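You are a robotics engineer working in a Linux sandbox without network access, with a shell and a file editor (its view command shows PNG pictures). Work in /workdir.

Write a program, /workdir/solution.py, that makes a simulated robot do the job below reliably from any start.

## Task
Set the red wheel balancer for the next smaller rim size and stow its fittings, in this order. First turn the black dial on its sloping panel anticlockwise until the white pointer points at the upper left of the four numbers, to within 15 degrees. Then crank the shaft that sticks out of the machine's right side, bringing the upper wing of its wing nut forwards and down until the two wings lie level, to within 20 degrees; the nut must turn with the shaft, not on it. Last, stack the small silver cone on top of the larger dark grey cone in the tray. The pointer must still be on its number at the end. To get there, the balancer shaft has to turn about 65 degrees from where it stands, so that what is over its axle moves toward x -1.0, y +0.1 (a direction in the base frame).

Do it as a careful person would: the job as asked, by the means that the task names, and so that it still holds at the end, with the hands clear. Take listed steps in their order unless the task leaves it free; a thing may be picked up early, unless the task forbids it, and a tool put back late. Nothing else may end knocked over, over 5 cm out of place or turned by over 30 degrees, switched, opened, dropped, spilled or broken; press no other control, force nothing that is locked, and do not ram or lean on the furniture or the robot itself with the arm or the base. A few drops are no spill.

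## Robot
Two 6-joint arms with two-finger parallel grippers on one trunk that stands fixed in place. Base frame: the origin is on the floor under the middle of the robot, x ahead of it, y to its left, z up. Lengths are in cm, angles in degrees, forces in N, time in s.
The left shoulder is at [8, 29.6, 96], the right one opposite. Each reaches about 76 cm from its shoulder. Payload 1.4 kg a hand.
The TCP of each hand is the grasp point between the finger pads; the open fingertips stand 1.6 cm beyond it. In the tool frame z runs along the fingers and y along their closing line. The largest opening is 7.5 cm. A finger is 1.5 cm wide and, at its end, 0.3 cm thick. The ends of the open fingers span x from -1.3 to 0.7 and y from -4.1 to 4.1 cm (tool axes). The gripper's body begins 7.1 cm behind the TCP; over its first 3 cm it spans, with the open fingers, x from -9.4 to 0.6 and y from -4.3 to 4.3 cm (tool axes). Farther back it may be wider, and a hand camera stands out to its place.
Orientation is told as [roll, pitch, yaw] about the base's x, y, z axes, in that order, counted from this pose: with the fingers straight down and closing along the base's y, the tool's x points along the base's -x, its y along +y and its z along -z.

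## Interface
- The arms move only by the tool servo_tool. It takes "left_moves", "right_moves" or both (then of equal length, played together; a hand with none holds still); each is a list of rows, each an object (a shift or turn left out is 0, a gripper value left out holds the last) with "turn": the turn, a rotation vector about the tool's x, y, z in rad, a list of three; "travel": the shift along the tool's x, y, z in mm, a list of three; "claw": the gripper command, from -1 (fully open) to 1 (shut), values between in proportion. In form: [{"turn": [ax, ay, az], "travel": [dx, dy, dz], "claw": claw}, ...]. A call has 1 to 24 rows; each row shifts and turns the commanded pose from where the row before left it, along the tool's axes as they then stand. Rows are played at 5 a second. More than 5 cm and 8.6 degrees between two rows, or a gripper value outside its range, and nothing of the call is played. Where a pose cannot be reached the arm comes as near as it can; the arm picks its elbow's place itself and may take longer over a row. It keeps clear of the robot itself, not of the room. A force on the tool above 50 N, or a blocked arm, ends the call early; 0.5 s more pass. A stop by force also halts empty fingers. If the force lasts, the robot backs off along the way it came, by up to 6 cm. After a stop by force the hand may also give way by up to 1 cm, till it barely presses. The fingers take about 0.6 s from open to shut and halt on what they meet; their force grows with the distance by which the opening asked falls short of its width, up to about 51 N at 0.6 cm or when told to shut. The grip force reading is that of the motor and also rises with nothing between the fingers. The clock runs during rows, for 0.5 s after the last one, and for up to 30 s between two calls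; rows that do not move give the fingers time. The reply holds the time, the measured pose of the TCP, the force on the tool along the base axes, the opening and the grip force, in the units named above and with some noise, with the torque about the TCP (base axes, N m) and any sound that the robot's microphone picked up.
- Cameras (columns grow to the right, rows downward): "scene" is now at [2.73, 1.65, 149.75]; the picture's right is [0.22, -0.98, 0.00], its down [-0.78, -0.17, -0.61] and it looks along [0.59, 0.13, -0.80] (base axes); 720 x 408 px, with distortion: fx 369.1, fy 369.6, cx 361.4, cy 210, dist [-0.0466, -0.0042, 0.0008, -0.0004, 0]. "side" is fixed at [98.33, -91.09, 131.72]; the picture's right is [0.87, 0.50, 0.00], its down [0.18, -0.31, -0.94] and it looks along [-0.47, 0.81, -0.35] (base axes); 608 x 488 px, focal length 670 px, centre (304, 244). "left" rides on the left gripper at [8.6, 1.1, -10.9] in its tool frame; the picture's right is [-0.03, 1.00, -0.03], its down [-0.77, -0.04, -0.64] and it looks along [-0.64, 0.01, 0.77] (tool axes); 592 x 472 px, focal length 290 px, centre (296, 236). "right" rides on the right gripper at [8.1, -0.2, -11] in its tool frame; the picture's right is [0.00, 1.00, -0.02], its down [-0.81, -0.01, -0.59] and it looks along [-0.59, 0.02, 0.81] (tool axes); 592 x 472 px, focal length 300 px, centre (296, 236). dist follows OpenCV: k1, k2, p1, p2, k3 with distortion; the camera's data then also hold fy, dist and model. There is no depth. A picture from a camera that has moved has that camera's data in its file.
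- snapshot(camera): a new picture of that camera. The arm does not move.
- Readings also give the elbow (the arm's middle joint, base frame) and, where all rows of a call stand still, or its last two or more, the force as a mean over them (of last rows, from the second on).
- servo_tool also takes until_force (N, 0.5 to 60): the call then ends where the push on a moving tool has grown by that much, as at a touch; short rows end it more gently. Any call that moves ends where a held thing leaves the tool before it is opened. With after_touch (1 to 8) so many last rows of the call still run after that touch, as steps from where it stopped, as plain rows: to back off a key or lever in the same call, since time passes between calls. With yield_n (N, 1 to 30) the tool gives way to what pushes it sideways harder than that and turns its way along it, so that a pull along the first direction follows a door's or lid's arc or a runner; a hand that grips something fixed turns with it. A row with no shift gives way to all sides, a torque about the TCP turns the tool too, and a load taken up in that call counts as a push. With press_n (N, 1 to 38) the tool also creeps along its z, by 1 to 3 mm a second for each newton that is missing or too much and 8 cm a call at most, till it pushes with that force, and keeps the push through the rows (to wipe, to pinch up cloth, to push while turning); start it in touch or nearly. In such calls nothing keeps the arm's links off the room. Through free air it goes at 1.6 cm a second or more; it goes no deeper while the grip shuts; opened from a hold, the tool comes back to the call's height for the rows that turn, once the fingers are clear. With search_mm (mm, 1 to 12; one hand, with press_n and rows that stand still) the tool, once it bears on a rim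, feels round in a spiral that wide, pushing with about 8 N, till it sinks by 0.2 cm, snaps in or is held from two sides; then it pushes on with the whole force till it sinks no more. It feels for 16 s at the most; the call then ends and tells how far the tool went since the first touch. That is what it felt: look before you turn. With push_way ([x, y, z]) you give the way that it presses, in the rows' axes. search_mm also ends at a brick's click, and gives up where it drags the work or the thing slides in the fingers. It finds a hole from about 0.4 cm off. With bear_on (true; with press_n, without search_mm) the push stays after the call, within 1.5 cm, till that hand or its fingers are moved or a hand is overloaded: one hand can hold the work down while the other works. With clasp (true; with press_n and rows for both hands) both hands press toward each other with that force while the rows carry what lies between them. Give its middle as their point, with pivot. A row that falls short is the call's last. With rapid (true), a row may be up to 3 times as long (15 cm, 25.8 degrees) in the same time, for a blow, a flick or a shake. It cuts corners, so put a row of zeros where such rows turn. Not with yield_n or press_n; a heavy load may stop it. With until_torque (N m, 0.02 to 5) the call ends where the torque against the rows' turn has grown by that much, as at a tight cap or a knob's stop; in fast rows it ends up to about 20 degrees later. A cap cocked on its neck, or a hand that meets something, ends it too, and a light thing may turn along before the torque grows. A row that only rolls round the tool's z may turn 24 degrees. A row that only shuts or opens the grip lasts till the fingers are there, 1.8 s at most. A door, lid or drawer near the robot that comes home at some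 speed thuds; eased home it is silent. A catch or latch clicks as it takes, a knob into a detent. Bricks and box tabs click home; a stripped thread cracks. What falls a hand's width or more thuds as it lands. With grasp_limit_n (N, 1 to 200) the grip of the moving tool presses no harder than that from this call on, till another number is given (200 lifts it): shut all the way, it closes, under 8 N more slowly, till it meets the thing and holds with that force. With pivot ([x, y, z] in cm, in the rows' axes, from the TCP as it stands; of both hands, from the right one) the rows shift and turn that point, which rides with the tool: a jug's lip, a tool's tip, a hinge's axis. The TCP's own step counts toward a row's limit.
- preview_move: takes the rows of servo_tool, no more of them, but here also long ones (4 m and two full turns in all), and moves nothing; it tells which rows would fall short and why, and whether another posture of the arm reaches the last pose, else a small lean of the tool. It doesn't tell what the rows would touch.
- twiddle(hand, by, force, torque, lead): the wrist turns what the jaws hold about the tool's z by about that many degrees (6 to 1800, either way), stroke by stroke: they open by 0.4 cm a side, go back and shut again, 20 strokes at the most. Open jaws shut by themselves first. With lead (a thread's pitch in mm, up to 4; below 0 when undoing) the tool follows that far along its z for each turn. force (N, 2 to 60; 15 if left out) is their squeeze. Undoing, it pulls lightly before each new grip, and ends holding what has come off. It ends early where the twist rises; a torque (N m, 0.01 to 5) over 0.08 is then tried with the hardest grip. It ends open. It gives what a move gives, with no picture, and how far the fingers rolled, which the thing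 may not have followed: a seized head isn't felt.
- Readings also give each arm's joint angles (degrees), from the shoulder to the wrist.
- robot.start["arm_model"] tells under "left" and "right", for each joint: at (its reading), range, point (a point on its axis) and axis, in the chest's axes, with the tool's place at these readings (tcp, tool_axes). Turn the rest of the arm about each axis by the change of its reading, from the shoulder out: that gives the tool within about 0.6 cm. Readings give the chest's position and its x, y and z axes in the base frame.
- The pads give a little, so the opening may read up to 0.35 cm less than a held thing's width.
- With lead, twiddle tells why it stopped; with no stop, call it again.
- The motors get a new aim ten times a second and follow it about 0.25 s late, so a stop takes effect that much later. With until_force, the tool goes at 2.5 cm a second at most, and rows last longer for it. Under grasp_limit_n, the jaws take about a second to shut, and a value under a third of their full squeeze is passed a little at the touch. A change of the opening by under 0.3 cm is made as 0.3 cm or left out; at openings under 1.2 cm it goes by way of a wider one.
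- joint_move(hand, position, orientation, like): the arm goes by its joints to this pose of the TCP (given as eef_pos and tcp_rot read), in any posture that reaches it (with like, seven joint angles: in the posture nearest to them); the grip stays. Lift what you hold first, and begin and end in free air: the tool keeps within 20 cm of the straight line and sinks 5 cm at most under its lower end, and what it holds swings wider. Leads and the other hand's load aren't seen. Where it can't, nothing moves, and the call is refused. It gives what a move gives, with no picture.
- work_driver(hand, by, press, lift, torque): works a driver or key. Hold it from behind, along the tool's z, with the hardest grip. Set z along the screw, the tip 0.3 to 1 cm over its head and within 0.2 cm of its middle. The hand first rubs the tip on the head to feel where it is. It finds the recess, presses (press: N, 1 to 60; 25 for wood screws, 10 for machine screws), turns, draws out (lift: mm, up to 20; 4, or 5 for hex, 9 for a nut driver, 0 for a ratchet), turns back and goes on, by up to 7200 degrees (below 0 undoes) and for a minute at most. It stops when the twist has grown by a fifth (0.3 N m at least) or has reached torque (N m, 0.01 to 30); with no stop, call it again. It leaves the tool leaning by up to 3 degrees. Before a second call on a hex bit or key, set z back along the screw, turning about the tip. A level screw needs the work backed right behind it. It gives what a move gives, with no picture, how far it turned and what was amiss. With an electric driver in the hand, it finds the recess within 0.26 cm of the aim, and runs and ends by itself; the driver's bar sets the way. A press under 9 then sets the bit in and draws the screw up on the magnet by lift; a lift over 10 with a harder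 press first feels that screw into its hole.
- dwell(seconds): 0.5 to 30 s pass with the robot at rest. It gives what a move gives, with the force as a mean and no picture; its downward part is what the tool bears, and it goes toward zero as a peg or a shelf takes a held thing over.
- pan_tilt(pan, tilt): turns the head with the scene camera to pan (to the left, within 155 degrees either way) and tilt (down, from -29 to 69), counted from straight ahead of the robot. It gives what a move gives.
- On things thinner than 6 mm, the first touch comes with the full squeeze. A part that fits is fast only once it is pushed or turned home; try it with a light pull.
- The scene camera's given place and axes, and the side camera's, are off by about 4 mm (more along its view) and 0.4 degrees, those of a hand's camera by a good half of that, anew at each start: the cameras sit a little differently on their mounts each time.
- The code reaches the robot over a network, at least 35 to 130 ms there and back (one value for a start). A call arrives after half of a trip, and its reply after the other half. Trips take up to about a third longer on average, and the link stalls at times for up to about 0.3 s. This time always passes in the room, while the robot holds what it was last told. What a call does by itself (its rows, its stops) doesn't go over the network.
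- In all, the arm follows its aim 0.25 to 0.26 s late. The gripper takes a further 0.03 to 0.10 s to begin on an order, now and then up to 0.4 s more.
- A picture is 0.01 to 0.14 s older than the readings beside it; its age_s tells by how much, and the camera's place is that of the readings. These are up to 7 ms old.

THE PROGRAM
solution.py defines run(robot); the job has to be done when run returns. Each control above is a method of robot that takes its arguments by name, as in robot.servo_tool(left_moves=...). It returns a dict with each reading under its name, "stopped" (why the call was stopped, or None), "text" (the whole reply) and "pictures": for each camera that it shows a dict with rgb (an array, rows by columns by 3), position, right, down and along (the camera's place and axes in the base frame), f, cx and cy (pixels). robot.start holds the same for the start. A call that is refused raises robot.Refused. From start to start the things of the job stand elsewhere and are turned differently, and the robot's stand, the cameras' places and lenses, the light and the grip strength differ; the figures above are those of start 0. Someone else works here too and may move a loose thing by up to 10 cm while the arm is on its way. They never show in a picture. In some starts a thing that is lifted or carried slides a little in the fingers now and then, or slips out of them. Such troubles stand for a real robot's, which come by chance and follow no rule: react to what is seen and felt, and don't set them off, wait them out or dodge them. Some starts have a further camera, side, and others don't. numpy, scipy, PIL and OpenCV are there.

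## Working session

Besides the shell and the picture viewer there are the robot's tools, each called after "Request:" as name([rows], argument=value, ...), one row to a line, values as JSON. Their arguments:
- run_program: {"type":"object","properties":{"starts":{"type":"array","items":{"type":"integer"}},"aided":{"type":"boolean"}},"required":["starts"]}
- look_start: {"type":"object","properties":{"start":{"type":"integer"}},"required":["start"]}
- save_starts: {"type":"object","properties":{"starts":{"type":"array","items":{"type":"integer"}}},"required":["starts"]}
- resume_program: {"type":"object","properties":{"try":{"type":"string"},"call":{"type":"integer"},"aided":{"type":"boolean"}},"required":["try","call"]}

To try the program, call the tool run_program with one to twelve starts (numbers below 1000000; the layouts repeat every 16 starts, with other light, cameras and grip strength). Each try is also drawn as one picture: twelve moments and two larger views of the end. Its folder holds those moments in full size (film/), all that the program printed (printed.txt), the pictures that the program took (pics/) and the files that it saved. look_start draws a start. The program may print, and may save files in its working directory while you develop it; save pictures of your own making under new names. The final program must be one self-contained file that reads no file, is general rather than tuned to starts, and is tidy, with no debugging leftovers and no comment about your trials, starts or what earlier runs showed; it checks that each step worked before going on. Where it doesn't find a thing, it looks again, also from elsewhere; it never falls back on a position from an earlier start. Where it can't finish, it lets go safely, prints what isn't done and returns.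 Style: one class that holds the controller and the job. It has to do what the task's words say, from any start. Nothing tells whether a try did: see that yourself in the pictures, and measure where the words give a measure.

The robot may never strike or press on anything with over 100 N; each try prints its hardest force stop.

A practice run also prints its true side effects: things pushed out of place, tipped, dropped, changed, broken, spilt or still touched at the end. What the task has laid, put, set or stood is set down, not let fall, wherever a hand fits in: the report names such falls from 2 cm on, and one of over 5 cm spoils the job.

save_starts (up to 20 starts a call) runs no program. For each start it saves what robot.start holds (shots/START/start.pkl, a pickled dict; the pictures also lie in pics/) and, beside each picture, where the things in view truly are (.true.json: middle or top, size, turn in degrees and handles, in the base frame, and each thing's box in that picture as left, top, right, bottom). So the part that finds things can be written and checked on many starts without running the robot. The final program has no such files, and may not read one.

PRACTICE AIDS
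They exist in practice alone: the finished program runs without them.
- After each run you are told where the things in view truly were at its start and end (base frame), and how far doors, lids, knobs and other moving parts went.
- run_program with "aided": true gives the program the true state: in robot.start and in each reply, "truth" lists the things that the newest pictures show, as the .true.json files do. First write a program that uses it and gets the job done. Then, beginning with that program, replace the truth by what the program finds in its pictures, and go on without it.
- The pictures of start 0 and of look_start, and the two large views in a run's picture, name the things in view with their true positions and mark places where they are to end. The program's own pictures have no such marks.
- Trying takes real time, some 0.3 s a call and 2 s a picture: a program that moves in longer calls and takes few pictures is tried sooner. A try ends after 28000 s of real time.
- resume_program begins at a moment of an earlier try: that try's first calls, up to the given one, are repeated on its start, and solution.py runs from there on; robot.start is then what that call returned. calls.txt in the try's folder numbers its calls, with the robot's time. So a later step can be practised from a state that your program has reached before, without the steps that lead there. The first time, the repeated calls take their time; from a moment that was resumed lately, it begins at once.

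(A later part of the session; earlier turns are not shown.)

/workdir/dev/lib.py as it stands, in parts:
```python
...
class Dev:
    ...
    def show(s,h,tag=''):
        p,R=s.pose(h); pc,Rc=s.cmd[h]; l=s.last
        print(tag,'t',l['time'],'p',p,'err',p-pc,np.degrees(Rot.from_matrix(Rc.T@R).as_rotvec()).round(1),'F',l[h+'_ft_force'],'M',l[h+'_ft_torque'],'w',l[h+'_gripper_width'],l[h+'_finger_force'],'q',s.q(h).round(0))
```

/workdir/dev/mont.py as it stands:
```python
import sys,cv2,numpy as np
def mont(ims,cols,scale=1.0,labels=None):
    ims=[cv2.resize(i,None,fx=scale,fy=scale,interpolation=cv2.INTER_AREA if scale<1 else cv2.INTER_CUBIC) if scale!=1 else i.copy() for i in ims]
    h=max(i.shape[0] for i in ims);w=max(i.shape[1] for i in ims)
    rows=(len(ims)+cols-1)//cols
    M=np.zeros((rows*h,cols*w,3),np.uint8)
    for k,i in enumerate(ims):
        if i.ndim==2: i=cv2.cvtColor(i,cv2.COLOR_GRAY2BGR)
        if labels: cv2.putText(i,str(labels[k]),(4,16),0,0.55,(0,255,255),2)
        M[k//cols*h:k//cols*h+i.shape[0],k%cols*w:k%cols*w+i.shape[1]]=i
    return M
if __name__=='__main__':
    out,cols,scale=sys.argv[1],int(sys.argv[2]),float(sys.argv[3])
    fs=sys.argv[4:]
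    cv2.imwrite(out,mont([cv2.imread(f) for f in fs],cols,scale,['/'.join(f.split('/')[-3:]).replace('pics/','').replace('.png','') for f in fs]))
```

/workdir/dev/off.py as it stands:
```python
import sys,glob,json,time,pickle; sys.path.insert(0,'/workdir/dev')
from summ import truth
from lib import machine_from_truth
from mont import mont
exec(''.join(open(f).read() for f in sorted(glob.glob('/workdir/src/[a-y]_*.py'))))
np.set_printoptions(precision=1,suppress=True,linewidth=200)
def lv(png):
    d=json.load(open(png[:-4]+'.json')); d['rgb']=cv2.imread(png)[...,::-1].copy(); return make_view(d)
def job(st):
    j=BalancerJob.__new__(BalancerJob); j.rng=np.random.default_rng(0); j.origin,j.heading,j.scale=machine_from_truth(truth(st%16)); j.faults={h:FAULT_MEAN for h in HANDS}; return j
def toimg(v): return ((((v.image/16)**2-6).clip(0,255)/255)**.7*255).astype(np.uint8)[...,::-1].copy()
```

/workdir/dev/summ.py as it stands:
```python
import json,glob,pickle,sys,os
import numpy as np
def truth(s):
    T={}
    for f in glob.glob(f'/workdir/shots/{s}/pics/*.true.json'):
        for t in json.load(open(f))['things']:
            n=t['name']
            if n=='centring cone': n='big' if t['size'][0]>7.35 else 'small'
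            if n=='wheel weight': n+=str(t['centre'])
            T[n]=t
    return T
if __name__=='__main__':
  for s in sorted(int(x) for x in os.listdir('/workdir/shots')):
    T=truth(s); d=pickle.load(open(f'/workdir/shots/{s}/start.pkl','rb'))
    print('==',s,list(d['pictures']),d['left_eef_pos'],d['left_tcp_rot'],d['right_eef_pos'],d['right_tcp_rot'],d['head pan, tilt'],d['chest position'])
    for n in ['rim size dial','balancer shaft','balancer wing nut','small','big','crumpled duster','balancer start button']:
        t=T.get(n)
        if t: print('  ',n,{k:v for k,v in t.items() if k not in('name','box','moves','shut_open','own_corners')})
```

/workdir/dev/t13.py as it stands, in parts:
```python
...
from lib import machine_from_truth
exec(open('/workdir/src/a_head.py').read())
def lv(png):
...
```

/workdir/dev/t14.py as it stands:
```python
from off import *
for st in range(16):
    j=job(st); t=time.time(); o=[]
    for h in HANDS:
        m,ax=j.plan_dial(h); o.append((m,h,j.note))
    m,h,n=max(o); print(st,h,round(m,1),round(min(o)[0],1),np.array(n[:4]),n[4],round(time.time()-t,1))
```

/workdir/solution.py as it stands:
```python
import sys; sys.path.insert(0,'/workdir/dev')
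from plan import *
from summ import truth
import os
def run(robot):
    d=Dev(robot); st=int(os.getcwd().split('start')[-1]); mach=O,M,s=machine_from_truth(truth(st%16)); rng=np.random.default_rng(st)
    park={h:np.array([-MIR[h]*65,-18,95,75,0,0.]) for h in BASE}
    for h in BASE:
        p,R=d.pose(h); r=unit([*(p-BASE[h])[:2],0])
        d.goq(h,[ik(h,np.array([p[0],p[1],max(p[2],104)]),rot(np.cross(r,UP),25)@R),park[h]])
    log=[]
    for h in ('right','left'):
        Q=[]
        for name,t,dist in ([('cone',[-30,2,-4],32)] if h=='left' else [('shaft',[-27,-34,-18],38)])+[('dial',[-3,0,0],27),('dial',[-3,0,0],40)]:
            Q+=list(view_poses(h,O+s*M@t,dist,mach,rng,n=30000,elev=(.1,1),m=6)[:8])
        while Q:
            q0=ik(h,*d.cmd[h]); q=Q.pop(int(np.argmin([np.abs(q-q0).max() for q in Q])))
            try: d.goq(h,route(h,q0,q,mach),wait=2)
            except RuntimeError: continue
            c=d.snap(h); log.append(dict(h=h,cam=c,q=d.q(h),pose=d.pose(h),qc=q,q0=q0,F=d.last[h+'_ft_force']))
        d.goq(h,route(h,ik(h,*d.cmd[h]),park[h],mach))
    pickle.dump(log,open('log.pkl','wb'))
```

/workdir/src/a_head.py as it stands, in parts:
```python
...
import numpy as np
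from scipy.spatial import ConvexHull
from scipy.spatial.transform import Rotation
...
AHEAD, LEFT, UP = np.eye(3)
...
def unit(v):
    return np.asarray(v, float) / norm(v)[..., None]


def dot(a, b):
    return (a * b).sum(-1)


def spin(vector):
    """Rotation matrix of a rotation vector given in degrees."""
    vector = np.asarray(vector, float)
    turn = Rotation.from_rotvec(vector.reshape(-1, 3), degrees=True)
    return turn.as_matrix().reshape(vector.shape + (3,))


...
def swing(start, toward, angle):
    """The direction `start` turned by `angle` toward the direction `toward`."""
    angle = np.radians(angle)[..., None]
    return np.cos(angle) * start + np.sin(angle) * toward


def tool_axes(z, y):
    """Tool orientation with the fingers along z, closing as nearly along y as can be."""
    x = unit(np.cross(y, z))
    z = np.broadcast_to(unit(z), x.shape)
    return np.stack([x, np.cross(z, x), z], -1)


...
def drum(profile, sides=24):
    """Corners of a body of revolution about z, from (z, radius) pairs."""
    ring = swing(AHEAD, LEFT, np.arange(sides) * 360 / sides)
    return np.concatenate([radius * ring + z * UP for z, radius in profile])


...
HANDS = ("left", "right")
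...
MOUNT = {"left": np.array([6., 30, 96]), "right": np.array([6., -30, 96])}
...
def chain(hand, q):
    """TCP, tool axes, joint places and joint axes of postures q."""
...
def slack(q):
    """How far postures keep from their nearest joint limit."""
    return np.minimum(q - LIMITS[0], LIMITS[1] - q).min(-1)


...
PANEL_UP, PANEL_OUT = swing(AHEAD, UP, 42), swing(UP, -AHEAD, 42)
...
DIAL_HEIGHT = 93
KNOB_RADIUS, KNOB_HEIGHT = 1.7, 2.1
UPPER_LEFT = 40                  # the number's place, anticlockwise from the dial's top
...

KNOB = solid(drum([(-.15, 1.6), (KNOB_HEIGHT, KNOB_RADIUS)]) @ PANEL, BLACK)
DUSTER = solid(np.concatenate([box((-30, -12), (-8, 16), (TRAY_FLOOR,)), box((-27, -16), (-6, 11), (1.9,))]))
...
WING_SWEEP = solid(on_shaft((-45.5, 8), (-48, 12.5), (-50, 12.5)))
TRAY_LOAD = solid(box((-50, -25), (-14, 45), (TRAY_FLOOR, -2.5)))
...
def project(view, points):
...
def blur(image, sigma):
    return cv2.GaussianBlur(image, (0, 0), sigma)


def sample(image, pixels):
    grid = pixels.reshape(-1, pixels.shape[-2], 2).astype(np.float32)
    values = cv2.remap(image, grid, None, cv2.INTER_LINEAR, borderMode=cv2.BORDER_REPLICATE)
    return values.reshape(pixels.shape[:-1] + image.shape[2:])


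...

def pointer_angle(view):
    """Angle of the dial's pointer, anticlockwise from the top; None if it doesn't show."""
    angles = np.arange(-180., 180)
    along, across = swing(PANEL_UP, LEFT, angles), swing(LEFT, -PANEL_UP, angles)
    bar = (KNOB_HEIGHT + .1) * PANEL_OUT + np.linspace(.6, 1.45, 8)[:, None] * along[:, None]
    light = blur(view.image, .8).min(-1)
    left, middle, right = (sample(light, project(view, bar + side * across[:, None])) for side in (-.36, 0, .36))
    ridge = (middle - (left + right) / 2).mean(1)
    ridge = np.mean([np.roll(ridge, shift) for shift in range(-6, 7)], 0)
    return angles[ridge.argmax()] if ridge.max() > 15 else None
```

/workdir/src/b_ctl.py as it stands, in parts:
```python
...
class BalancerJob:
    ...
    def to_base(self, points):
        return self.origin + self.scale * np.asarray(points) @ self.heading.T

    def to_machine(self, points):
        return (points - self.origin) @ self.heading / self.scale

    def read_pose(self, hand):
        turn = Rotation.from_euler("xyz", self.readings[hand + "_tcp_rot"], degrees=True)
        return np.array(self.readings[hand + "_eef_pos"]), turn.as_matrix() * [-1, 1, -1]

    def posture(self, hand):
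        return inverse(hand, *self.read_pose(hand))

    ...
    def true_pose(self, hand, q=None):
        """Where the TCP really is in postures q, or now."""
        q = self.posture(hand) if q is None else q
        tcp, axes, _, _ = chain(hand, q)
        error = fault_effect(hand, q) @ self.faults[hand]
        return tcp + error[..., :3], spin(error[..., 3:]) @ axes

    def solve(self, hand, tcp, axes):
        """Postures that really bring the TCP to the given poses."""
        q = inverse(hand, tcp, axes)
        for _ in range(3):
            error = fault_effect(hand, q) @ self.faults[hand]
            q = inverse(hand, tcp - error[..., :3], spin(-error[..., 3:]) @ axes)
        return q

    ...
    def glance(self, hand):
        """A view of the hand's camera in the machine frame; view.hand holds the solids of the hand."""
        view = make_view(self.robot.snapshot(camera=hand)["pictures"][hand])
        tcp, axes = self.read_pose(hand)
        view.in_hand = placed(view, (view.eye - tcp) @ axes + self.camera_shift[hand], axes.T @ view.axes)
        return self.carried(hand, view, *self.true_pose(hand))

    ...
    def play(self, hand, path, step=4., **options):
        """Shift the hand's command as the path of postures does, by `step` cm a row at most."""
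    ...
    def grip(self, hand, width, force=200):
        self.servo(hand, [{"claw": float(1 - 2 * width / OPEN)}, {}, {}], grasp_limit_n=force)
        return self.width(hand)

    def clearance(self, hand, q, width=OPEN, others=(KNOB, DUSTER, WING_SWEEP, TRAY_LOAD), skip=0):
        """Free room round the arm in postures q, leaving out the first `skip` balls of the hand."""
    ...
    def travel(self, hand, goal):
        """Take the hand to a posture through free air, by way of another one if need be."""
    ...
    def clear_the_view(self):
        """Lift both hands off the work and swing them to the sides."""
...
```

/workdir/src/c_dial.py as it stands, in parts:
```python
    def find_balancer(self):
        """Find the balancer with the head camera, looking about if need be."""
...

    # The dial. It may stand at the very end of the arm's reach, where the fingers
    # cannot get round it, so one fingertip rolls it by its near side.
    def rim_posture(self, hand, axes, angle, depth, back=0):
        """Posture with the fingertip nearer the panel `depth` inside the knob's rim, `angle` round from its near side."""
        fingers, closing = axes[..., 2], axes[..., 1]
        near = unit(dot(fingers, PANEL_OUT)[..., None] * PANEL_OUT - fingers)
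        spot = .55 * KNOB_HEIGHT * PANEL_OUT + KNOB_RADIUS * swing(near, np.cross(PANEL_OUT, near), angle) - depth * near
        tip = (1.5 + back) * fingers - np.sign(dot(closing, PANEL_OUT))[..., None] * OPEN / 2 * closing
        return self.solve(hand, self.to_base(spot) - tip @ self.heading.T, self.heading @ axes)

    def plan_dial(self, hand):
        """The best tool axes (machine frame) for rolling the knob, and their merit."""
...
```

```bash
cd /workdir && cat > dev/devjob.py <<'EOF'

import pickle, time as _time
np.set_printoptions(precision=1,suppress=True,linewidth=250)
class DevJob(BalancerJob):
    def __init__(s,robot):
        s.T={}; s.logf=open('log.txt','w'); s.upd(robot.start); super().__init__(robot)
    def upd(s,r):
        for t in r.get('truth') or []:
            n=t['name']
            if n=='centring cone': n='big' if t['size'][0]>7.6 else 'small'
            s.T[n]=t
    def log(s,*a): print(f"{s.readings['time']:6.1f}",*a,file=s.logf,flush=True)
    def servo(s,hand,rows,**o):
        ok=super().servo(hand,rows,**o); r=s.readings; s.upd(r)
        if not ok: s.log('STOP',r['stopped'])
        for l in r['text'].split('\n'):
            if any(w in l for w in('sound','short','heard','reach')): s.log('  >>',l[:200])
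        return ok
    def look(s,hand):
        before=s.true_pose(hand)[0]; v=super().look(hand); f=s.fit
        s.log('look',hand,v.located,f and (round(f.matched),round(float(f.share),2)),'err',f and f.x,'moved',s.true_pose(hand)[0]-before); return v
    def state(s,h,q=None):
        r=s.readings
        return f"F {np.array(r[h+'_ft_force'])@s.heading} w {r[h+'_gripper_width']} q {s.posture(h).round()}"+(f" lag {(s.read_pose(h)[0]-chain(h,q)[0])@s.heading}" if q is not None else '')
    def truth(s,cam):
        s.upd(s.robot.snapshot(camera=cam)); return s.T
EOF
cat > mk.sh <<'EOF'
#!/bin/sh
# usage: mk.sh experiment.py
cat /workdir/src/[a-y]_*.py /workdir/dev/devjob.py /workdir/dev/$1 > /workdir/solution.py
EOF
chmod +x mk.sh; cat > dev/x1.py <<'EOF'
def run(robot):
    j=DevJob(robot); j.clear_the_view(); j.find_balancer(); j.log('mach',j.origin,j.scale,j.camera_shift)
    h=max(HANDS,key=lambda h:j.plan_dial(h)[0]); ax=j.plan_dial(h)[1]
    tcp,R=j.true_pose(h,j.rim_posture(h,ax,0,0,7))
    j.travel(h,j.solve(h,tcp+6*UP,R)); j.look(h)
    m,ax=j.plan_dial(h); j.log('plan',h,m,np.array(j.note[:4]),j.note[4])
    tcp,R=j.true_pose(h,j.rim_posture(h,ax,0,0,4)); j.travel(h,j.solve(h,tcp+3*UP,R)); j.look(h)
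    def tip():
        p,R=j.true_pose(h); sg=-np.sign(R[:,1]@j.heading@PANEL_OUT); t=PANEL@j.to_machine(p+R@[0,sg*3.75,1.5]); return f"r {np.hypot(*t[:2]):.2f} n {t[2]:.2f}"
    for depth,sg in ((0,1),(.3,1),(.6,-1),(.9,1)):
        q=j.rim_posture(h,ax,-30*sg,0,1.5); j.go(h,q); v=j.look(h); j.go(h,q); j.log('depth',depth,pointer_angle(v),j.state(h,q),tip())
        for a in (-30,-10,10,30):
            q1=j.rim_posture(h,ax,a*sg,depth); j.play(h,[q,q1],step=.5,until_force=35); q=q1
            j.log(a*sg,'ptr',pointer_angle(j.glance(h)),120-j.T['rim size dial']['now'],tip(),j.state(h,q))
        if depth==.6 and 'side' in robot.start['pictures']: robot.snapshot(camera='side')
        q1=j.rim_posture(h,ax,30*sg,0,1.5); j.play(h,[q,q1],step=1); j.log('out',pointer_angle(j.glance(h)),j.state(h,q1))
EOF
./mk.sh x1.py
```

```text
(no output)
```

Request:
run_program(starts=[5,7,0], aided=true)

```text
start 5: the program ran to its end; ended at 67 s after 66 calls; force stops 0; side effects: the hand isn't clear of balancer rim; picture: runs/010_start5/film.png
truly, at the start (base frame, cm): rim size dial middle [79.6, 4.9, 93.4], turned to 160.0 degrees (shut 0.0, open 240.0); balancer shaft middle [51.9, -29.5, 70.7], turned to 25.0 degrees (shut 0.0, open 360.0); centring cone middle [45.6, 13.7, 87.5], turned -93.0 degrees; centring cone middle [48.9, 2.6, 87.8], turned -28.0 degrees; spanner middle [44.5, 36.3, 86.1], turned -99.0 degrees; weights bag middle [62.0, 32.7, 87.0]; wheel weight middle [35.9, 32.1, 86.2], turned -88.0 degrees; wheel weight middle [35.5, 17.4, 86.1], turned -70.0 degrees; wheel weight middle [35.9, 45.8, 86.1], turned 85.0 degrees; crumpled duster middle [59.9, 9.9, 88.7], its own corners [[49.0, 20.2, 85.9], [52.5, -2.8, 85.9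], [70.6, 0.7, 87.3], [66.8, 22.5, 85.8]], 51% lying open; balancer wing nut middle [51.4, -40.0, 70.7], turned to 0.0 degrees (shut 0.0, open 180.0); wheel weight middle [34.8, 2.2, 86.1], turned 123.0 degrees
truly, at the end (base frame, cm): rim size dial middle [79.6, 4.9, 93.4], turned to 149.0 degrees (shut 0.0, open 240.0); balancer shaft middle [51.9, -29.5, 70.7], turned to 25.0 degrees (shut 0.0, open 360.0); centring cone middle [45.6, 13.7, 87.5], turned -93.0 degrees; centring cone middle [48.9, 2.6, 87.8], turned -28.0 degrees; balancer start button middle [77.8, -5.9, 91.7], slid to -0.0 (shut 0.0, open 0.6); balancer calibrate button middle [82.9, -6.2, 96.3], slid to -0.0 (shut 0.0, open 0.6); crumpled duster middle [59.9, 9.9, 88.8], its own corners [[48.9, 20.1, 86.0], [52.5, -2.8, 85.9], [71.3, 0.8, 87.0], [66.8, 22.7, 85.8]], 52% lying open; weights bag middle [62.0, 32.7, 87.0]; wheel weight middle [34.8, 2.2, 86.1], turned 123.0 degrees; wheel weight middle [35.5, 17.4, 86.1], turned -70.0 degrees
truly, parts that move: rim size dial turns from 0 (shut) to 240 (open) degrees: 160 at the start, 148.4 to 160 on the way, 149 at the end; balancer shaft turns from 0 (shut) to 360 (open) degrees: 25 at the start, 25 to 25 on the way, 25 at the end; balancer wing nut turns from 0 (shut) to 180 (open) degrees: 0 at the start, 0 to 0 on the way, 0 at the end; balancer calibrate button slides from 0 (shut) to 6 (open) mm: -0 at the start, -0 to -0 on the way, -0 at the end; balancer start button slides from 0 (shut) to 6 (open) mm: -0 at the start, -0 to -0 on the way, -0 at the end

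start 7: the program ran to its end; ended at 64 s after 65 calls; force stops 0; side effects: none; picture: runs/010_start7/film.png
truly, at the start (base frame, cm): rim size dial middle [77.9, -4.3, 95.7], turned to 160.0 degrees (shut 0.0, open 240.0); balancer shaft middle [34.9, -15.7, 72.8], turned to 25.0 degrees (shut 0.0, open 360.0); centring cone middle [55.7, 23.2, 89.7], turned -129.0 degrees; centring cone middle [47.1, 9.7, 89.9], turned 69.0 degrees; wheel weight middle [39.2, 20.5, 88.3], turned -98.0 degrees; wheel weight middle [48.6, 30.0, 88.4], turned -115.0 degrees; balancer wing nut middle [28.2, -23.9, 72.8], turned to 0.0 degrees (shut 0.0, open 180.0); wheel weight middle [59.4, 43.0, 88.3], turned -124.0 degrees; balancer start button middle [70.0, -12.0, 93.9], slid to -0.0 (shut 0.0, open 0.6); balancer calibrate button middle [74.1, -15.3, 98.7], slid to -0.0 (shut 0.0, open 0.6); crumpled duster middle [65.0, 11.6, 90.9], its own corners [[62.8, 26.4, 88.0], [51.3, 6.4, 88.1], [67.9, -2.3, 89.5], [78.1, 17.8, 88.0]], 53% lying open; spanner middle [68.5, 42.8, 88.3], turned -125.0 degrees; wheel weight middle [67.4, 55.2, 88.3], turned -124.0 degrees
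truly, at the end (base frame, cm): rim size dial middle [77.9, -4.3, 95.7], turned to 218.6 degrees (shut 0.0, open 240.0); balancer shaft middle [34.9, -15.7, 72.8], turned to 25.0 degrees (shut 0.0, open 360.0); centring cone middle [55.7, 23.2, 89.7], turned -129.0 degrees; centring cone middle [47.1, 9.7, 89.9], turned 69.0 degrees; balancer start button middle [70.0, -12.0, 93.9], slid to -0.0 (shut 0.0, open 0.6); balancer calibrate button middle [74.1, -15.3, 98.7], slid to -0.0 (shut 0.0, open 0.6); crumpled duster middle [65.0, 11.7, 91.0], its own corners [[63.1, 26.8, 88.2], [51.2, 6.5, 88.1], [68.1, -2.4, 89.5], [78.3, 18.0, 88.0]], 54% lying open; weights bag middle [80.4, 28.8, 89.3]; wheel weight middle [39.2, 20.5, 88.3], turned -98.0 degrees; wheel weight middle [48.6, 30.0, 88.4], turned -115.0 degrees
truly, parts that move: rim size dial turns from 0 (shut) to 240 (open) degrees: 160 at the start, 160 to 218.6 on the way, 218.6 at the end; balancer shaft turns from 0 (shut) to 360 (open) degrees: 25 at the start, 25 to 25 on the way, 25 at the end; balancer wing nut turns from 0 (shut) to 180 (open) degrees: 0 at the start, 0 to 0 on the way, 0 at the end; balancer start button slides from 0 (shut) to 6 (open) mm: -0 at the start, -0 to -0 on the way, -0 at the end; balancer calibrate button slides from 0 (shut) to 6 (open) mm: -0 at the start, -0 to -0 on the way, -0 at the end

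start 0: the program ran to its end; ended at 68 s after 65 calls; force stops 0; side effects: the hand isn't clear of balancer rim; picture: runs/010_start0/film.png
truly, at the start (base frame, cm): rim size dial middle [70.3, 19.2, 86.3], turned to 160.0 degrees (shut 0.0, open 240.0); balancer shaft middle [44.6, -12.2, 65.4], turned to 25.0 degrees (shut 0.0, open 360.0); centring cone middle [39.2, 27.6, 80.8], turned -93.0 degrees; centring cone middle [38.4, 12.7, 81.0], turned 82.0 degrees; wheel weight middle [30.3, 30.3, 79.6], turned 104.0 degrees; wheel weight middle [30.2, 17.1, 79.6], turned -62.0 degrees; crumpled duster middle [52.1, 24.0, 82.0], its own corners [[42.3, 33.5, 79.3], [44.5, 13.3, 79.3], [61.9, 15.4, 80.6], [58.8, 35.6, 79.3]], 53% lying open; wheel weight middle [30.6, 44.3, 79.6], turned -83.0 degrees; spanner middle [38.0, 48.2, 79.5], turned -94.0 degrees; weights bag middle [54.4, 44.9, 80.4]; wheel weight middle [30.6, 57.4, 79.6], turned -95.0 degrees; balancer wing nut middle [44.1, -21.8, 65.4], turned to -0.0 degrees (shut 0.0, open 180.0); balancer start button middle [68.6, 9.3, 84.7], slid to -0.0 (shut 0.0, open 0.6)
truly, at the end (base frame, cm): rim size dial middle [70.3, 19.2, 86.3], turned to 123.8 degrees (shut 0.0, open 240.0); balancer shaft middle [44.6, -12.2, 65.4], turned to 25.0 degrees (shut 0.0, open 360.0); centring cone middle [39.2, 27.6, 80.8], turned -93.0 degrees; centring cone middle [38.4, 12.7, 81.0], turned 82.0 degrees; balancer calibrate button middle [73.3, 9.0, 89.0], slid to -0.0 (shut 0.0, open 0.6); balancer start button middle [68.6, 9.3, 84.7], slid to -0.0 (shut 0.0, open 0.6); crumpled duster middle [52.1, 24.0, 82.0], its own corners [[42.3, 33.5, 79.3], [44.5, 13.3, 79.3], [61.9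, 15.4, 80.6], [58.8, 35.6, 79.3]], 53% lying open; weights bag middle [54.4, 44.9, 80.4]; wheel weight middle [30.2, 17.1, 79.6], turned -62.0 degrees; wheel weight middle [30.3, 30.3, 79.6], turned 104.0 degrees; spanner middle [38.0, 48.2, 79.5], turned -94.0 degrees
truly, parts that move: rim size dial turns from 0 (shut) to 240 (open) degrees: 160 at the start, 123 to 160.1 on the way, 123.8 at the end; balancer shaft turns from 0 (shut) to 360 (open) degrees: 25 at the start, 25 to 25 on the way, 25 at the end; balancer wing nut turns from 0 (shut) to 180 (open) degrees: -0 at the start, -0 to -0 on the way, -0 at the end; balancer start button slides from 0 (shut) to 6 (open) mm: -0 at the start, -0 to -0 on the way, -0 at the end; balancer calibrate button slides from 0 (shut) to 6 (open) mm: -0 at the start, -0 to -0 on the way, -0 at the end
```

```bash
cd /workdir && for s in 5 7 0; do echo == $s; cut -c1-150 runs/010_start$s/log.txt | sed 's/ w 7.[0-9]* q \[[^]]*\]//' | grep -v "look" ; grep look runs/010_start$s/log.txt | head -3; done
```

```text
== 5
  19.0 mach [79.9  5.2 92.6] 0.9958865872111068 {'left': array([-0.2,  0.1,  0.1]), 'right': array([-0.1,  0. ,  0.2])}
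  27.1 plan left 2.734125519781208 [ 0.6 18.9 41.1  4.5] [-15.3  75.3  32.6  -8.9   1.  -83.4]
  32.0 depth 0 -34.0 F [-7.7  1.7  1. ] lag [ 0.2 -0.2  0.2] r 2.19 n 2.34
  33.6 -30 ptr -20.0 -29.599999999999994 r 1.88 n 0.86 F [-14.8   3.3   1.8] lag [-0.1 -0.3 -0.5]
  34.9 -10 ptr -37.0 -29.5 r 1.72 n 0.94 F [-0.5  0.8  1.9] lag [ 0.2 -0.  -0.2]
  36.1 10 ptr -36.0 -29.30000000000001 r 1.69 n 0.88 F [0.9 0.2 0.3] lag [ 0.3  0.3 -0.1]
  37.4 30 ptr -37.0 -28.400000000000006 r 1.69 n 0.75 F [-10.5   2.7   0.4] lag [ 0.3  0.6 -0.3]
  38.6 out -24.0 F [14.4 -2.8 -2.7] lag [ 0.3  0.3 -2.2]
  41.0 depth 0.3 -17.0 F [1.1 0.1 0. ] lag [0.  0.1 0.3] r 2.47 n 2.44
  42.8 -30 ptr -27.0 -28.400000000000006 r 1.38 n 2.53 F [-7.3  0.9  0.2] lag [0.  0.1 1.9]
  44.1 -10 ptr -40.0 -29.099999999999994 r 1.08 n 2.50 F [ 3.8 -0.3  1. ] lag [0.2 0.3 2. ]
  45.3 10 ptr -46.0 -29.5 r 0.93 n 2.54 F [-3.1  1.5  1.1] lag [0.2 0.7 2.2]
  46.6 30 ptr -44.0 -30.599999999999994 r 0.37 n 2.65 F [-0.1  1.2  0.5] lag [0.1 0.6 2.2]
  47.8 out -37.0 F [ 4.8 -1.1 -0.9] lag [0.4 0.6 0.4]
  50.2 depth 0.6 -31.0 F [ 6.5 -1.5 -1.6] lag [-0.1 -0.  -0.5] r 3.02 n 2.02
  52.0 30 ptr -40.0 -29.69999999999999 r 0.51 n 2.69 F [-7.3  3.8  1.2] lag [-0.3  0.   1.8]
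  53.3 10 ptr -26.0 -29.69999999999999 r 0.25 n 2.47 F [ 3.  -0.6  1.3] lag [-0.2 -0.3  1.6]
  54.5 -10 ptr -23.0 -29.69999999999999 r 0.11 n 2.53 F [-6.4  1.3 -0.2] lag [-0.3 -0.7  1.6]
  55.8 -30 ptr -25.0 -29.69999999999999 r 1.00 n 2.69 F [-7.5  2.4  0.2] lag [-0.2 -0.4  2. ]
  57.3 out -8.0 F [15.5 -4.7 -3. ] lag [-0.1 -0.4 -0.4]
  59.7 depth 0.9 -18.0 F [ 8.7 -2.2 -1.4] lag [-0.1 -0.   0.2] r 2.53 n 2.44
  61.9 -30 ptr -31.0 -28.900000000000006 r 1.68 n 3.04 F [-15.1   3.4   0.9] lag [-0.1 -0.   2.5]
  63.1 -10 ptr -40.0 -29.099999999999994 r 1.11 n 2.50 F [ 3.4 -0.8  0.6] lag [0.1 0.2 1.9]
  64.4 10 ptr -41.0 -29.599999999999994 r 0.81 n 2.59 F [2.7 0.5 0.2] lag [0.1 0.3 2.1]
  65.6 30 ptr -41.0 -29.599999999999994 r 1.04 n 2.88 F [-7.3  2.5 -0.1] lag [0.  0.3 2.4]
  67.1 out -31.0 F [ 1.7  0.4 -2.6] lag [ 0.   0.3 -0.5]
  27.1 look left True (262, 0.86) err [-0.9  0.6  0.6 -1.3 -0.6 -0.4] moved [-0.9  0.5  2.2]
  29.1 look left True (346, 0.86) err [-0.9  0.7  0.5 -1.5 -0.8 -0.3] moved [-0.   0.1 -0.1]
  30.6 look left True (311, 0.8) err [-1.   0.4  0.4 -1.6 -1.1 -0. ] moved [-0.1 -0.2  0. ]
== 7
  17.5 mach [78.9 -4.9 94.4] 1.0141299892313023 {'left': array([ 0.1,  0. , -0.4]), 'right': array([-0. ,  0. ,  0.2])}
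  24.4 plan right 2.3929399821316997 [ 1.2 18.4 44.3 15.1] [ 26.3  72.1  32.2  -3.5 -38.7  94.8]
  29.5 depth 0 -40.0 F [0.  0.3 1.2] lag [0.1 0.2 0.5] r 2.21 n 2.78
  31.1 -30 ptr -47.0 -47.900000000000006 r 2.16 n 1.34 F [-4.7 -8.6  0.2] lag [-0.4  0.3 -0.2]
  32.3 -10 ptr -39.0 -47.900000000000006 r 2.41 n 0.17 F [ 3.2  8.8 -0.4] lag [ 0.1  0.4 -1.3]
  33.5 10 ptr -43.0 -47.900000000000006 r 2.48 n 0.20 F [ 3.2  9.7 -0.8] lag [-0.2  0.6 -1.6]
  34.7 30 ptr -41.0 -47.900000000000006 r 2.43 n 0.16 F [ 2.9  9.4 -1.4] lag [-0.5  0.8 -1.9]
  36.0 out -36.0 F [ 3.7  9.  -0.8] lag [ 0.2  0.2 -2.1]
  38.3 depth 0.3 -44.0 F [-0.1 -2.2  1.2] lag [ 0.1 -0.1  1.1] r 1.85 n 2.88
  39.9 -30 ptr -86.0 -91.19999999999999 r 2.03 n 2.51 F [-6.2 -9.7  1.7] lag [-1.3  0.5  0.6]
  41.1 -10 ptr -86.0 -94.69999999999999 r 2.00 n 2.52 F [0.4 8.3 0.7] lag [-1.5  1.   0.6]
  42.3 10 ptr -84.0 -94.80000000000001 r 2.00 n 2.52 F [2.6 8.1 0.6] lag [-1.8  1.3  0.3]
  43.6 30 ptr -82.0 -94.5 r 1.96 n 2.47 F [ 1.2  9.1 -0.1] lag [-2.1  1.5 -0.1]
  44.8 out -76.0 F [ 3.8  7.1 -2.1] lag [-0.4  0.3 -1.6]
  47.2 depth 0.6 -84.0 F [-1.3 -1.4 -2.4] lag [-0.  -0.1  0.1] r 2.67 n 2.34
  49.0 30 ptr -96.0 -94.4 r 1.98 n 2.65 F [-4.5 -7.7 -0.3] lag [ 0.1 -0.3  2.1]
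  50.2 10 ptr -101.0 -94.4 r 1.65 n 2.60 F [-1.7 -5.3  0. ] lag [ 0.3 -0.4  2.2]
  51.4 -10 ptr -105.0 -93.4 r 1.44 n 2.68 F [-4.9 -9.  -0.3] lag [ 0.5 -0.6  2.6]
  52.6 -30 ptr -105.0 -92.1 r 1.21 n 2.75 F [-4.2 -9.5  1.2] lag [ 0.6 -0.6  2.8]
  54.2 out -94.0 F [ 6.8 14.3 -0.3] lag [ 0.7 -0.3  1.9]
  56.6 depth 0.9 -94.0 F [-2.1 -4.7  1.1] lag [-0.2 -0.1 -0. ] r 2.77 n 2.29
  58.4 -30 ptr -94.0 -98.6 r 2.14 n 1.41 F [-6.3 -9.5  0.4] lag [-1.   0.2 -0.6]
  59.6 -10 ptr -84.0 -98.6 r 2.74 n 0.06 F [ 3.1  9.1 -0.6] lag [-0.6  0.3 -2.1]
  60.8 10 ptr -78.0 -98.6 r 2.59 n 0.09 F [ 6.8 16.4 -2. ] lag [-0.8  0.5 -2.3]
  62.0 30 ptr -84.0 -98.6 r 2.45 n 0.04 F [ 2.1  7.8 -0.9] lag [-1.   0.6 -2.5]
  63.5 out -85.0 F [ 3.9  8.1 -0.1] lag [-0.2  0.  -2.2]
  24.4 look right True (256, 0.91) err [ 0.4 -0.  -1.4 -1.5  1.7  1. ] moved [ 0.4 -0.   0.3]
  26.7 look right True (330, 0.88) err [ 0.5 -0.  -1.7 -2.4  0.8  0.7] moved [ 0.1  0.  -0.1]
  28.2 look right True (327, 0.85) err [ 0.4  0.3 -1.5 -1.8  1.7  1. ] moved [-0.   0.3  0.1]
== 0
  19.4 mach [71.7 19.2 85.7] 0.9220460524931763 {'left': array([-0. ,  0.1, -0.1]), 'right': array([-0.1, -0. ,  0.2])}
  26.4 plan left 3.3567815332179323 [ 2.  40.7 37.6 12.1] [-22.9  58.7  72.6 -19.8  44.5  64.2]
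  31.8 depth 0 -39.0 F [-6.1  2.3  1. ] lag [-0.1  0.1 -0.2] r 2.75 n 2.27
  33.2 -30 ptr -40.0 -40.099999999999994 r 1.93 n 1.17 F [-7.9  2.4  2.3] lag [-0.2 -0.1 -0.1]
  34.5 -10 ptr -43.0 -40.099999999999994 r 1.95 n 1.01 F [-6.9  2.   1.8] lag [-0.1  0.1 -0.3]
  35.8 10 ptr -49.0 -40.099999999999994 r 1.99 n 0.89 F [-7.   2.7  0.2] lag [-0.2  0.3 -0.6]
  37.1 30 ptr -48.0 -40.099999999999994 r 2.01 n 0.79 F [-8.7  3.9  1.5] lag [-0.4  0.4 -1. ]
  38.4 out -49.0 F [ 7.1 -2.9 -2.6] lag [ 0.   0.1 -2.1]
  40.9 depth 0.3 -37.0 F [ 1.1 -0.8 -0.8] lag [-0.  -0.1  0.4] r 2.42 n 2.66
  42.5 -30 ptr -36.0 -39.69999999999999 r 1.58 n 2.70 F [-13.9   0.8   2.3] lag [-0.9 -0.5  1.1]
  43.8 -10 ptr -38.0 -39.599999999999994 r 1.59 n 2.72 F [-12.1   1.2   1.9] lag [-1.1 -0.1  0.9]
  45.1 10 ptr -22.0 -24.599999999999994 r 1.44 n 2.70 F [-11.   -0.1   3.7] lag [-1.  -0.1  1. ]
  46.6 30 ptr -7.0 -11.300000000000011 r 1.54 n 2.66 F [-8.8  2.   1.9] lag [-0.8 -0.2  1.2]
  47.9 out -28.0 F [ 6.2 -2.2  0.2] lag [0.2 0.4 0.7]
  50.5 depth 0.6 -24.0 F [-1.7  1.6 -0.8] lag [-0.2  0.1 -0.4] r 2.64 n 2.34
  52.1 30 ptr 2.0 -11.800000000000011 r 2.03 n 2.03 F [-8.   2.4 -0.1] lag [-0.2 -0.6  0.9]
  53.5 10 ptr 1.0 -11.800000000000011 r 1.96 n 1.76 F [ 2.  -2.1  1.3] lag [ 0.1 -0.8  0.9]
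  54.8 -10 ptr 2.0 -12.400000000000006 r 1.86 n 1.22 F [ 3.3 -3.9 -0.3] lag [-0.  -0.9  0.1]
  56.1 -30 ptr -2.0 -12.400000000000006 r 2.00 n 0.74 F [ 5.4 -2.  -2.1] lag [-0.2 -0.4 -0.7]
  57.5 out -27.0 F [ 6.6 -2.  -0.7] lag [ 0.1 -0.2 -0.7]
  60.2 depth 0.9 -23.0 F [ 4.9 -2.3 -2.3] lag [-0.1 -0.1 -0. ] r 2.71 n 2.43
  62.0 -30 ptr 6.0 -10.5 r 0.69 n 2.77 F [-13.2   2.1   3. ] lag [-0.4 -0.7  1.7]
  63.3 -10 ptr 8.0 -7.200000000000003 r 0.82 n 2.80 F [-8.5  1.7  0.9] lag [-0.4 -0.3  1.7]
  64.7 10 ptr 10.0 -3.700000000000003 r 0.96 n 2.74 F [-9.8  2.7  1. ] lag [-0.5 -0.   1.6]
  66.0 30 ptr 8.0 -3.0 r 1.73 n 2.66 F [-9.8  2.3  0.7] lag [-0.3 -0.   1.7]
  67.5 out -14.0 F [ 8.9 -3.2 -1.8] lag [0.1 0.1 0.3]
  26.4 look left True (237, 0.91) err [ 1.   0.6 -0.5 -0.3  2.5 -0.1] moved [1.2 0.5 0.6]
  28.6 look left True (305, 0.91) err [ 1.1  0.3 -0.6 -0.1  2.3 -0.2] moved [-0.1 -0.2 -0.1]
  30.4 look left True (317, 0.84) err [ 1.1  0.4 -0.8 -0.3  1.8 -0.4] moved [-0.   0.  -0.1]
```

```bash
cd /workdir && ls runs/010_start5/pics/*.png | xargs -n1 basename | tr '\n' ' '; python3 - <<'EOF'
import sys,glob,cv2; sys.path.insert(0,'dev')
from mont import mont
f=sorted(glob.glob('runs/010_start5/pics/*left.png'))[4:]; g=sorted(glob.glob('runs/010_start7/pics/*right.png'))[4:]
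ims=[cv2.imread(x) for x in (f[0],g[0])]
cr=[cv2.resize(cv2.imread(x)[120:268,300:448] if 'left' in x else cv2.imread(x)[120:268,140:288],None,fx=2,fy=2,interpolation=cv2.INTER_CUBIC) for x in (f[2],f[6],g[1],g[2])]
import numpy as np
cv2.imwrite('view/m1.png',np.r_[mont(ims,2),mont(cr,4)])
EOF
```

```text
000_left.png 000_right.png 000_scene.png 000_side.png 001_left.png 002_right.png 007_scene.png 010_scene.png 014_left.png 016_left.png 018_left.png 022_left.png 024_left.png 026_left.png 029_left.png 031_left.png 033_left.png 037_left.png 039_left.png 041_left.png 043_left.png 046_left.png 048_left.png 051_left.png 054_left.png 056_left.png 058_left.png 059_side.png 061_left.png 064_left.png 067_left.png 069_left.png 072_left.png 074_left.png 076_left.png 
```

View /workdir/view/m1.png

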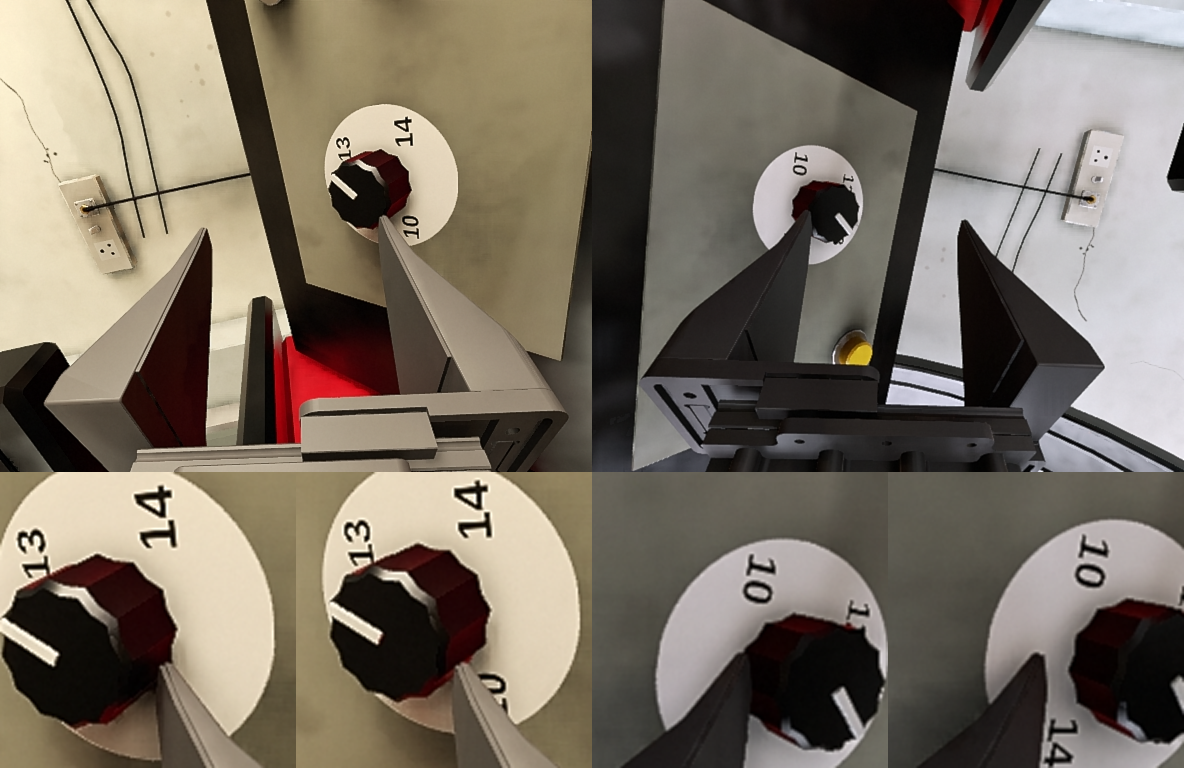

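```bash
cd /workdir && python3 - <<'EOF'
s=open('src/c_dial.py').read()
s=s[:s.index('    # The dial.')]+'''    # The dial. It may stand at the very end of the arm's reach, where the fingers cannot
    # get round it. So they pinch the near edge of its top, and the wrist rolls.

    def bite_posture(self, hand, axes, roll, depth):
        """Posture with the knob's near edge `depth` behind the fingertips, the hand rolled anticlockwise by `roll`."""
        fingers = axes[..., 2]
        near = unit(dot(fingers, PANEL_OUT)[..., None] * PANEL_OUT - fingers)
        edge = KNOB_HEIGHT * PANEL_OUT + KNOB_RADIUS * near
        spot = edge + .02 * roll * np.cross(PANEL_OUT, near) + (depth - 1.6) / self.scale * fingers
        return self.solve(hand, self.to_base(spot), self.heading @ axes @ spin(-roll * UP))

    def plan_dial(self, hand):
        """The best tool axes (machine frame) for turning the knob, and their merit."""
        count = 1500
        inward = unit(-self.to_machine(MOUNT[hand]))
        best = np.concatenate([inward - .3 * UP, 0 * UP])
        for spread in (.3, .08):
            draws = best + self.rng.normal(0, spread, (count, 6))
            axes = tool_axes(draws[:, :3], (PANEL_OUT + draws[:, 3:]) * self.rng.choice([-1, 1], (count, 1)))
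            q = np.array([self.bite_posture(hand, axes, roll, depth) for roll, depth in ((-20, 1.4), (20, 1.4), (0, -2))])
            room = self.clearance(hand, q, 4, others=(WING_SWEEP, TRAY_LOAD), skip=6).min(0)
            soft = self.clearance(hand, q, 4, others=(DUSTER,), skip=6).min(0)
            slant = np.degrees(np.arccos(-axes[:, :, 2] @ PANEL_OUT))
            askew = np.degrees(np.arcsin(np.abs(axes[:, :, 0] @ PANEL_OUT)))
            merit = (2 * np.minimum(room, 1) + np.minimum(soft, 1.5) + np.minimum(slack(q).min(0), 16) / 6 - 9 * (slack(q).min(0) <= 1)
                     - ((slant - 35) / 15) ** 2 - (askew / 10) ** 2)
            best = draws[merit.argmax()]
        k = merit.argmax()
        self.note = (room[k], soft[k], slack(q).min(0)[k], slant[k], askew[k], q[0, k])  # DEV
        return merit.max(), axes[merit.argmax()]
'''
open('src/c_dial.py','w').write(s)
s=open('src/a_head.py').read()
s=s.replace("KNOB_RADIUS, KNOB_HEIGHT = 1.7, 2.1","KNOB_RADIUS, KNOB_HEIGHT = 1.6, 2.3").replace("drum([(-.15, 1.6), (KNOB_HEIGHT, KNOB_RADIUS)])","drum([(-.15, 1.7), (KNOB_HEIGHT, KNOB_RADIUS)])")
s=s[:s.index('def pointer_angle')]+'''def pointer_angle(view):
    """Angle of the dial's pointer, anticlockwise from the top; None if it doesn't show."""
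    angles = np.arange(-180., 180)
    along, across = swing(PANEL_UP, LEFT, angles)[:, None, None], swing(LEFT, -PANEL_UP, angles)[:, None, None]
    radii, asides = np.arange(0, 2.05, .1)[:, None, None], np.arange(-.8, .81, .04)[:, None]
    patch = sample(blur(view.image, .8).mean(-1), project(view, (KNOB_HEIGHT + .15) * PANEL_OUT + radii * along + asides * across))
    bands = uniform_filter1d(patch, 5, axis=2)
    ridge = bands[..., 7:-7] - np.maximum(bands[..., :-14], bands[..., 14:])
    bars = uniform_filter1d(ridge, 13, axis=1)[:, 6:-6].max((1, 2))
    bars = uniform_filter1d(bars, 9, mode="wrap")
    return angles[bars.argmax()] if bars.max() > 12 else None
'''
s=s.replace("from scipy.spatial import ConvexHull","from scipy.ndimage import uniform_filter1d\nfrom scipy.spatial import ConvexHull")
open('src/a_head.py','w').write(s)
s=open('dev/devjob.py').read()
s+='''    def keep(s,v,tag):
        s.nk=getattr(s,'nk',0)+1; d=dict(vars(v)); d['image']=((v.image/16)**2-6).round().astype(np.uint8); d.pop('hand',None)
        if 'in_hand' in d: d['in_hand']=(v.in_hand.eye,v.in_hand.axes); d['handc']=[h.corners for h in v.hand]
        pickle.dump(dict(view=d,T=s.T,mach=(s.origin,s.heading,s.scale),tag=tag),open(f'v{s.nk:03d}_{tag}.pkl','wb')); return v
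'''
open('dev/devjob.py','w').write(s)
EOF
sed -i 's/np.array(n\[:4\]),n\[4\]/np.array(n[:5]),n[5]/' dev/t14.py; OMP_NUM_THREADS=1 python3 dev/t14.py
cat > dev/x1.py <<'EOF'
def run(robot):
    j=DevJob(robot); j.clear_the_view(); j.find_balancer()
    h=max(HANDS,key=lambda h:j.plan_dial(h)[0]); ax=j.plan_dial(h)[1]; j.grip(h,4)
    tcp,R=j.true_pose(h,j.bite_posture(h,ax,0,-6))
    j.travel(h,j.solve(h,tcp+6*UP,R)); j.keep(j.look(h),'dial')
    m,ax=j.plan_dial(h); j.log('plan',h,round(m,1),np.array(j.note[:5]),j.note[5])
    tcp,R=j.true_pose(h,j.bite_posture(h,ax,0,-3)); j.travel(h,j.solve(h,tcp+3*UP,R)); j.keep(j.look(h),'dial')
    ptr=lambda:round(120-j.T['rim size dial']['now'],1)
    for depth,sg,f in ((1.4,1,10),(1.0,-1,10),(1.4,1,20),(.7,-1,10)):
        q=j.bite_posture(h,ax,-20*sg,-1); j.go(h,q); v=j.keep(j.look(h),'dial'); q=j.bite_posture(h,ax,-20*sg,-1); j.go(h,q); j.log('== depth',depth,f,pointer_angle(v),ptr())
        q1=j.bite_posture(h,ax,-20*sg,depth); j.go(h,q1,step=.7,until_force=35); q=q1; j.log('in',ptr(),j.state(h,q))
        j.grip(h,0,f); j.log('shut',ptr(),j.state(h,q))
        for a in (0,20):
            q1=j.bite_posture(h,ax,a*sg,depth); j.play(h,[q,q1]); q=q1
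            j.log(a*sg,'ptr',pointer_angle(j.keep(j.glance(h),'dial')),ptr(),j.state(h,q))
        if f==20 and 'side' in robot.start['pictures']: robot.snapshot(camera='side')
        j.grip(h,4); q1=j.bite_posture(h,ax,20*sg,-1); j.play(h,[q,q1],step=1); j.log('out',ptr(),j.state(h,q1))
EOF
./mk.sh x1.py
```

```text
0 left 3.6 -5.5 [ 2.6  1.4 34.4 17.6 10.3] [-21.   57.8  67.5   4.2  27.5  83.6] 1.2
1 left 3.7 -5.5 [ 3.   1.3 26.4 16.7  9. ] [-16.6  62.3  56.7   9.   26.8  87.8] 1.2
2 left 4.0 -5.5 [ 2.9  0.2 15.5 26.5  7.2] [  3.6  63.3  37.1   9.3   2.5 -62.4] 1.2
3 right 4.6 -9.2 [ 1.   0.1 16.6 37.6  3.5] [13.9 54.6 51.7 12.3 -9.3 72. ] 1.1
4 right 4.5 -10.1 [ 1.  -0.  15.8 38.   2.7] [10.  55.2 50.8 12.5 -7.1 69.3] 1.1
5 left 2.6 -6.6 [ 1.9 -1.4 14.4 32.7  6.8] [-19.9  74.3  30.2  -0.6  17.2 -63.4] 1.2
6 left 3.4 -5.5 [ 2.5 -0.4 15.9 29.8  8.4] [-10.5  70.3  30.6   5.7   8.7 -62. ] 1.1
7 right -1.3 -2.6 [-0.2 -2.8 14.6 46.6  0.3] [ 21.5  65.   45.4  -6.6 -20.2  79.8] 1.2
8 right 3.1 -10.0 [ 0.8 -1.  18.4 39.9  1.3] [ 14.1  55.5  51.8   6.5 -15.5  75.7] 1.2
9 left 0.7 -3.0 [ 1.8 -3.7 15.3 30.8  2.9] [-22.7  81.1  39.2 -12.6 -13.6 102.7] 1.1
10 left 3.5 -5.5 [ 2.5  1.4 17.6 15.7  9.3] [-11.3  68.7  50.6  10.7  25.2  84.2] 1.2
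11 left 2.8 -6.8 [ 2.2 -0.8 12.7 30.5  6.5] [ -2.5  72.   26.4   7.3  10.  -63.5] 1.1
12 left 3.2 -5.5 [ 2.7 -0.1 14.1 28.9  9.2] [-13.2  68.7  34.2   5.3  16.  -63.8] 1.1
13 left 3.3 -5.5 [ 2.1 -1.  15.9 27.   3.8] [ -1.8  69.9  48.6  -9.5   4.7 -62. ] 1.1
14 right 6.2 -14.8 [ 1.5  1.5 30.5 34.7  1.1] [-12.9  45.3  54.4  32.8  10.7  37.3] 1.1
15 left 3.3 -5.5 [ 3.3  0.5 18.8 16.   5. ] [-24.3  67.7  50.7   6.6  23.2  88.8] 1.1
```

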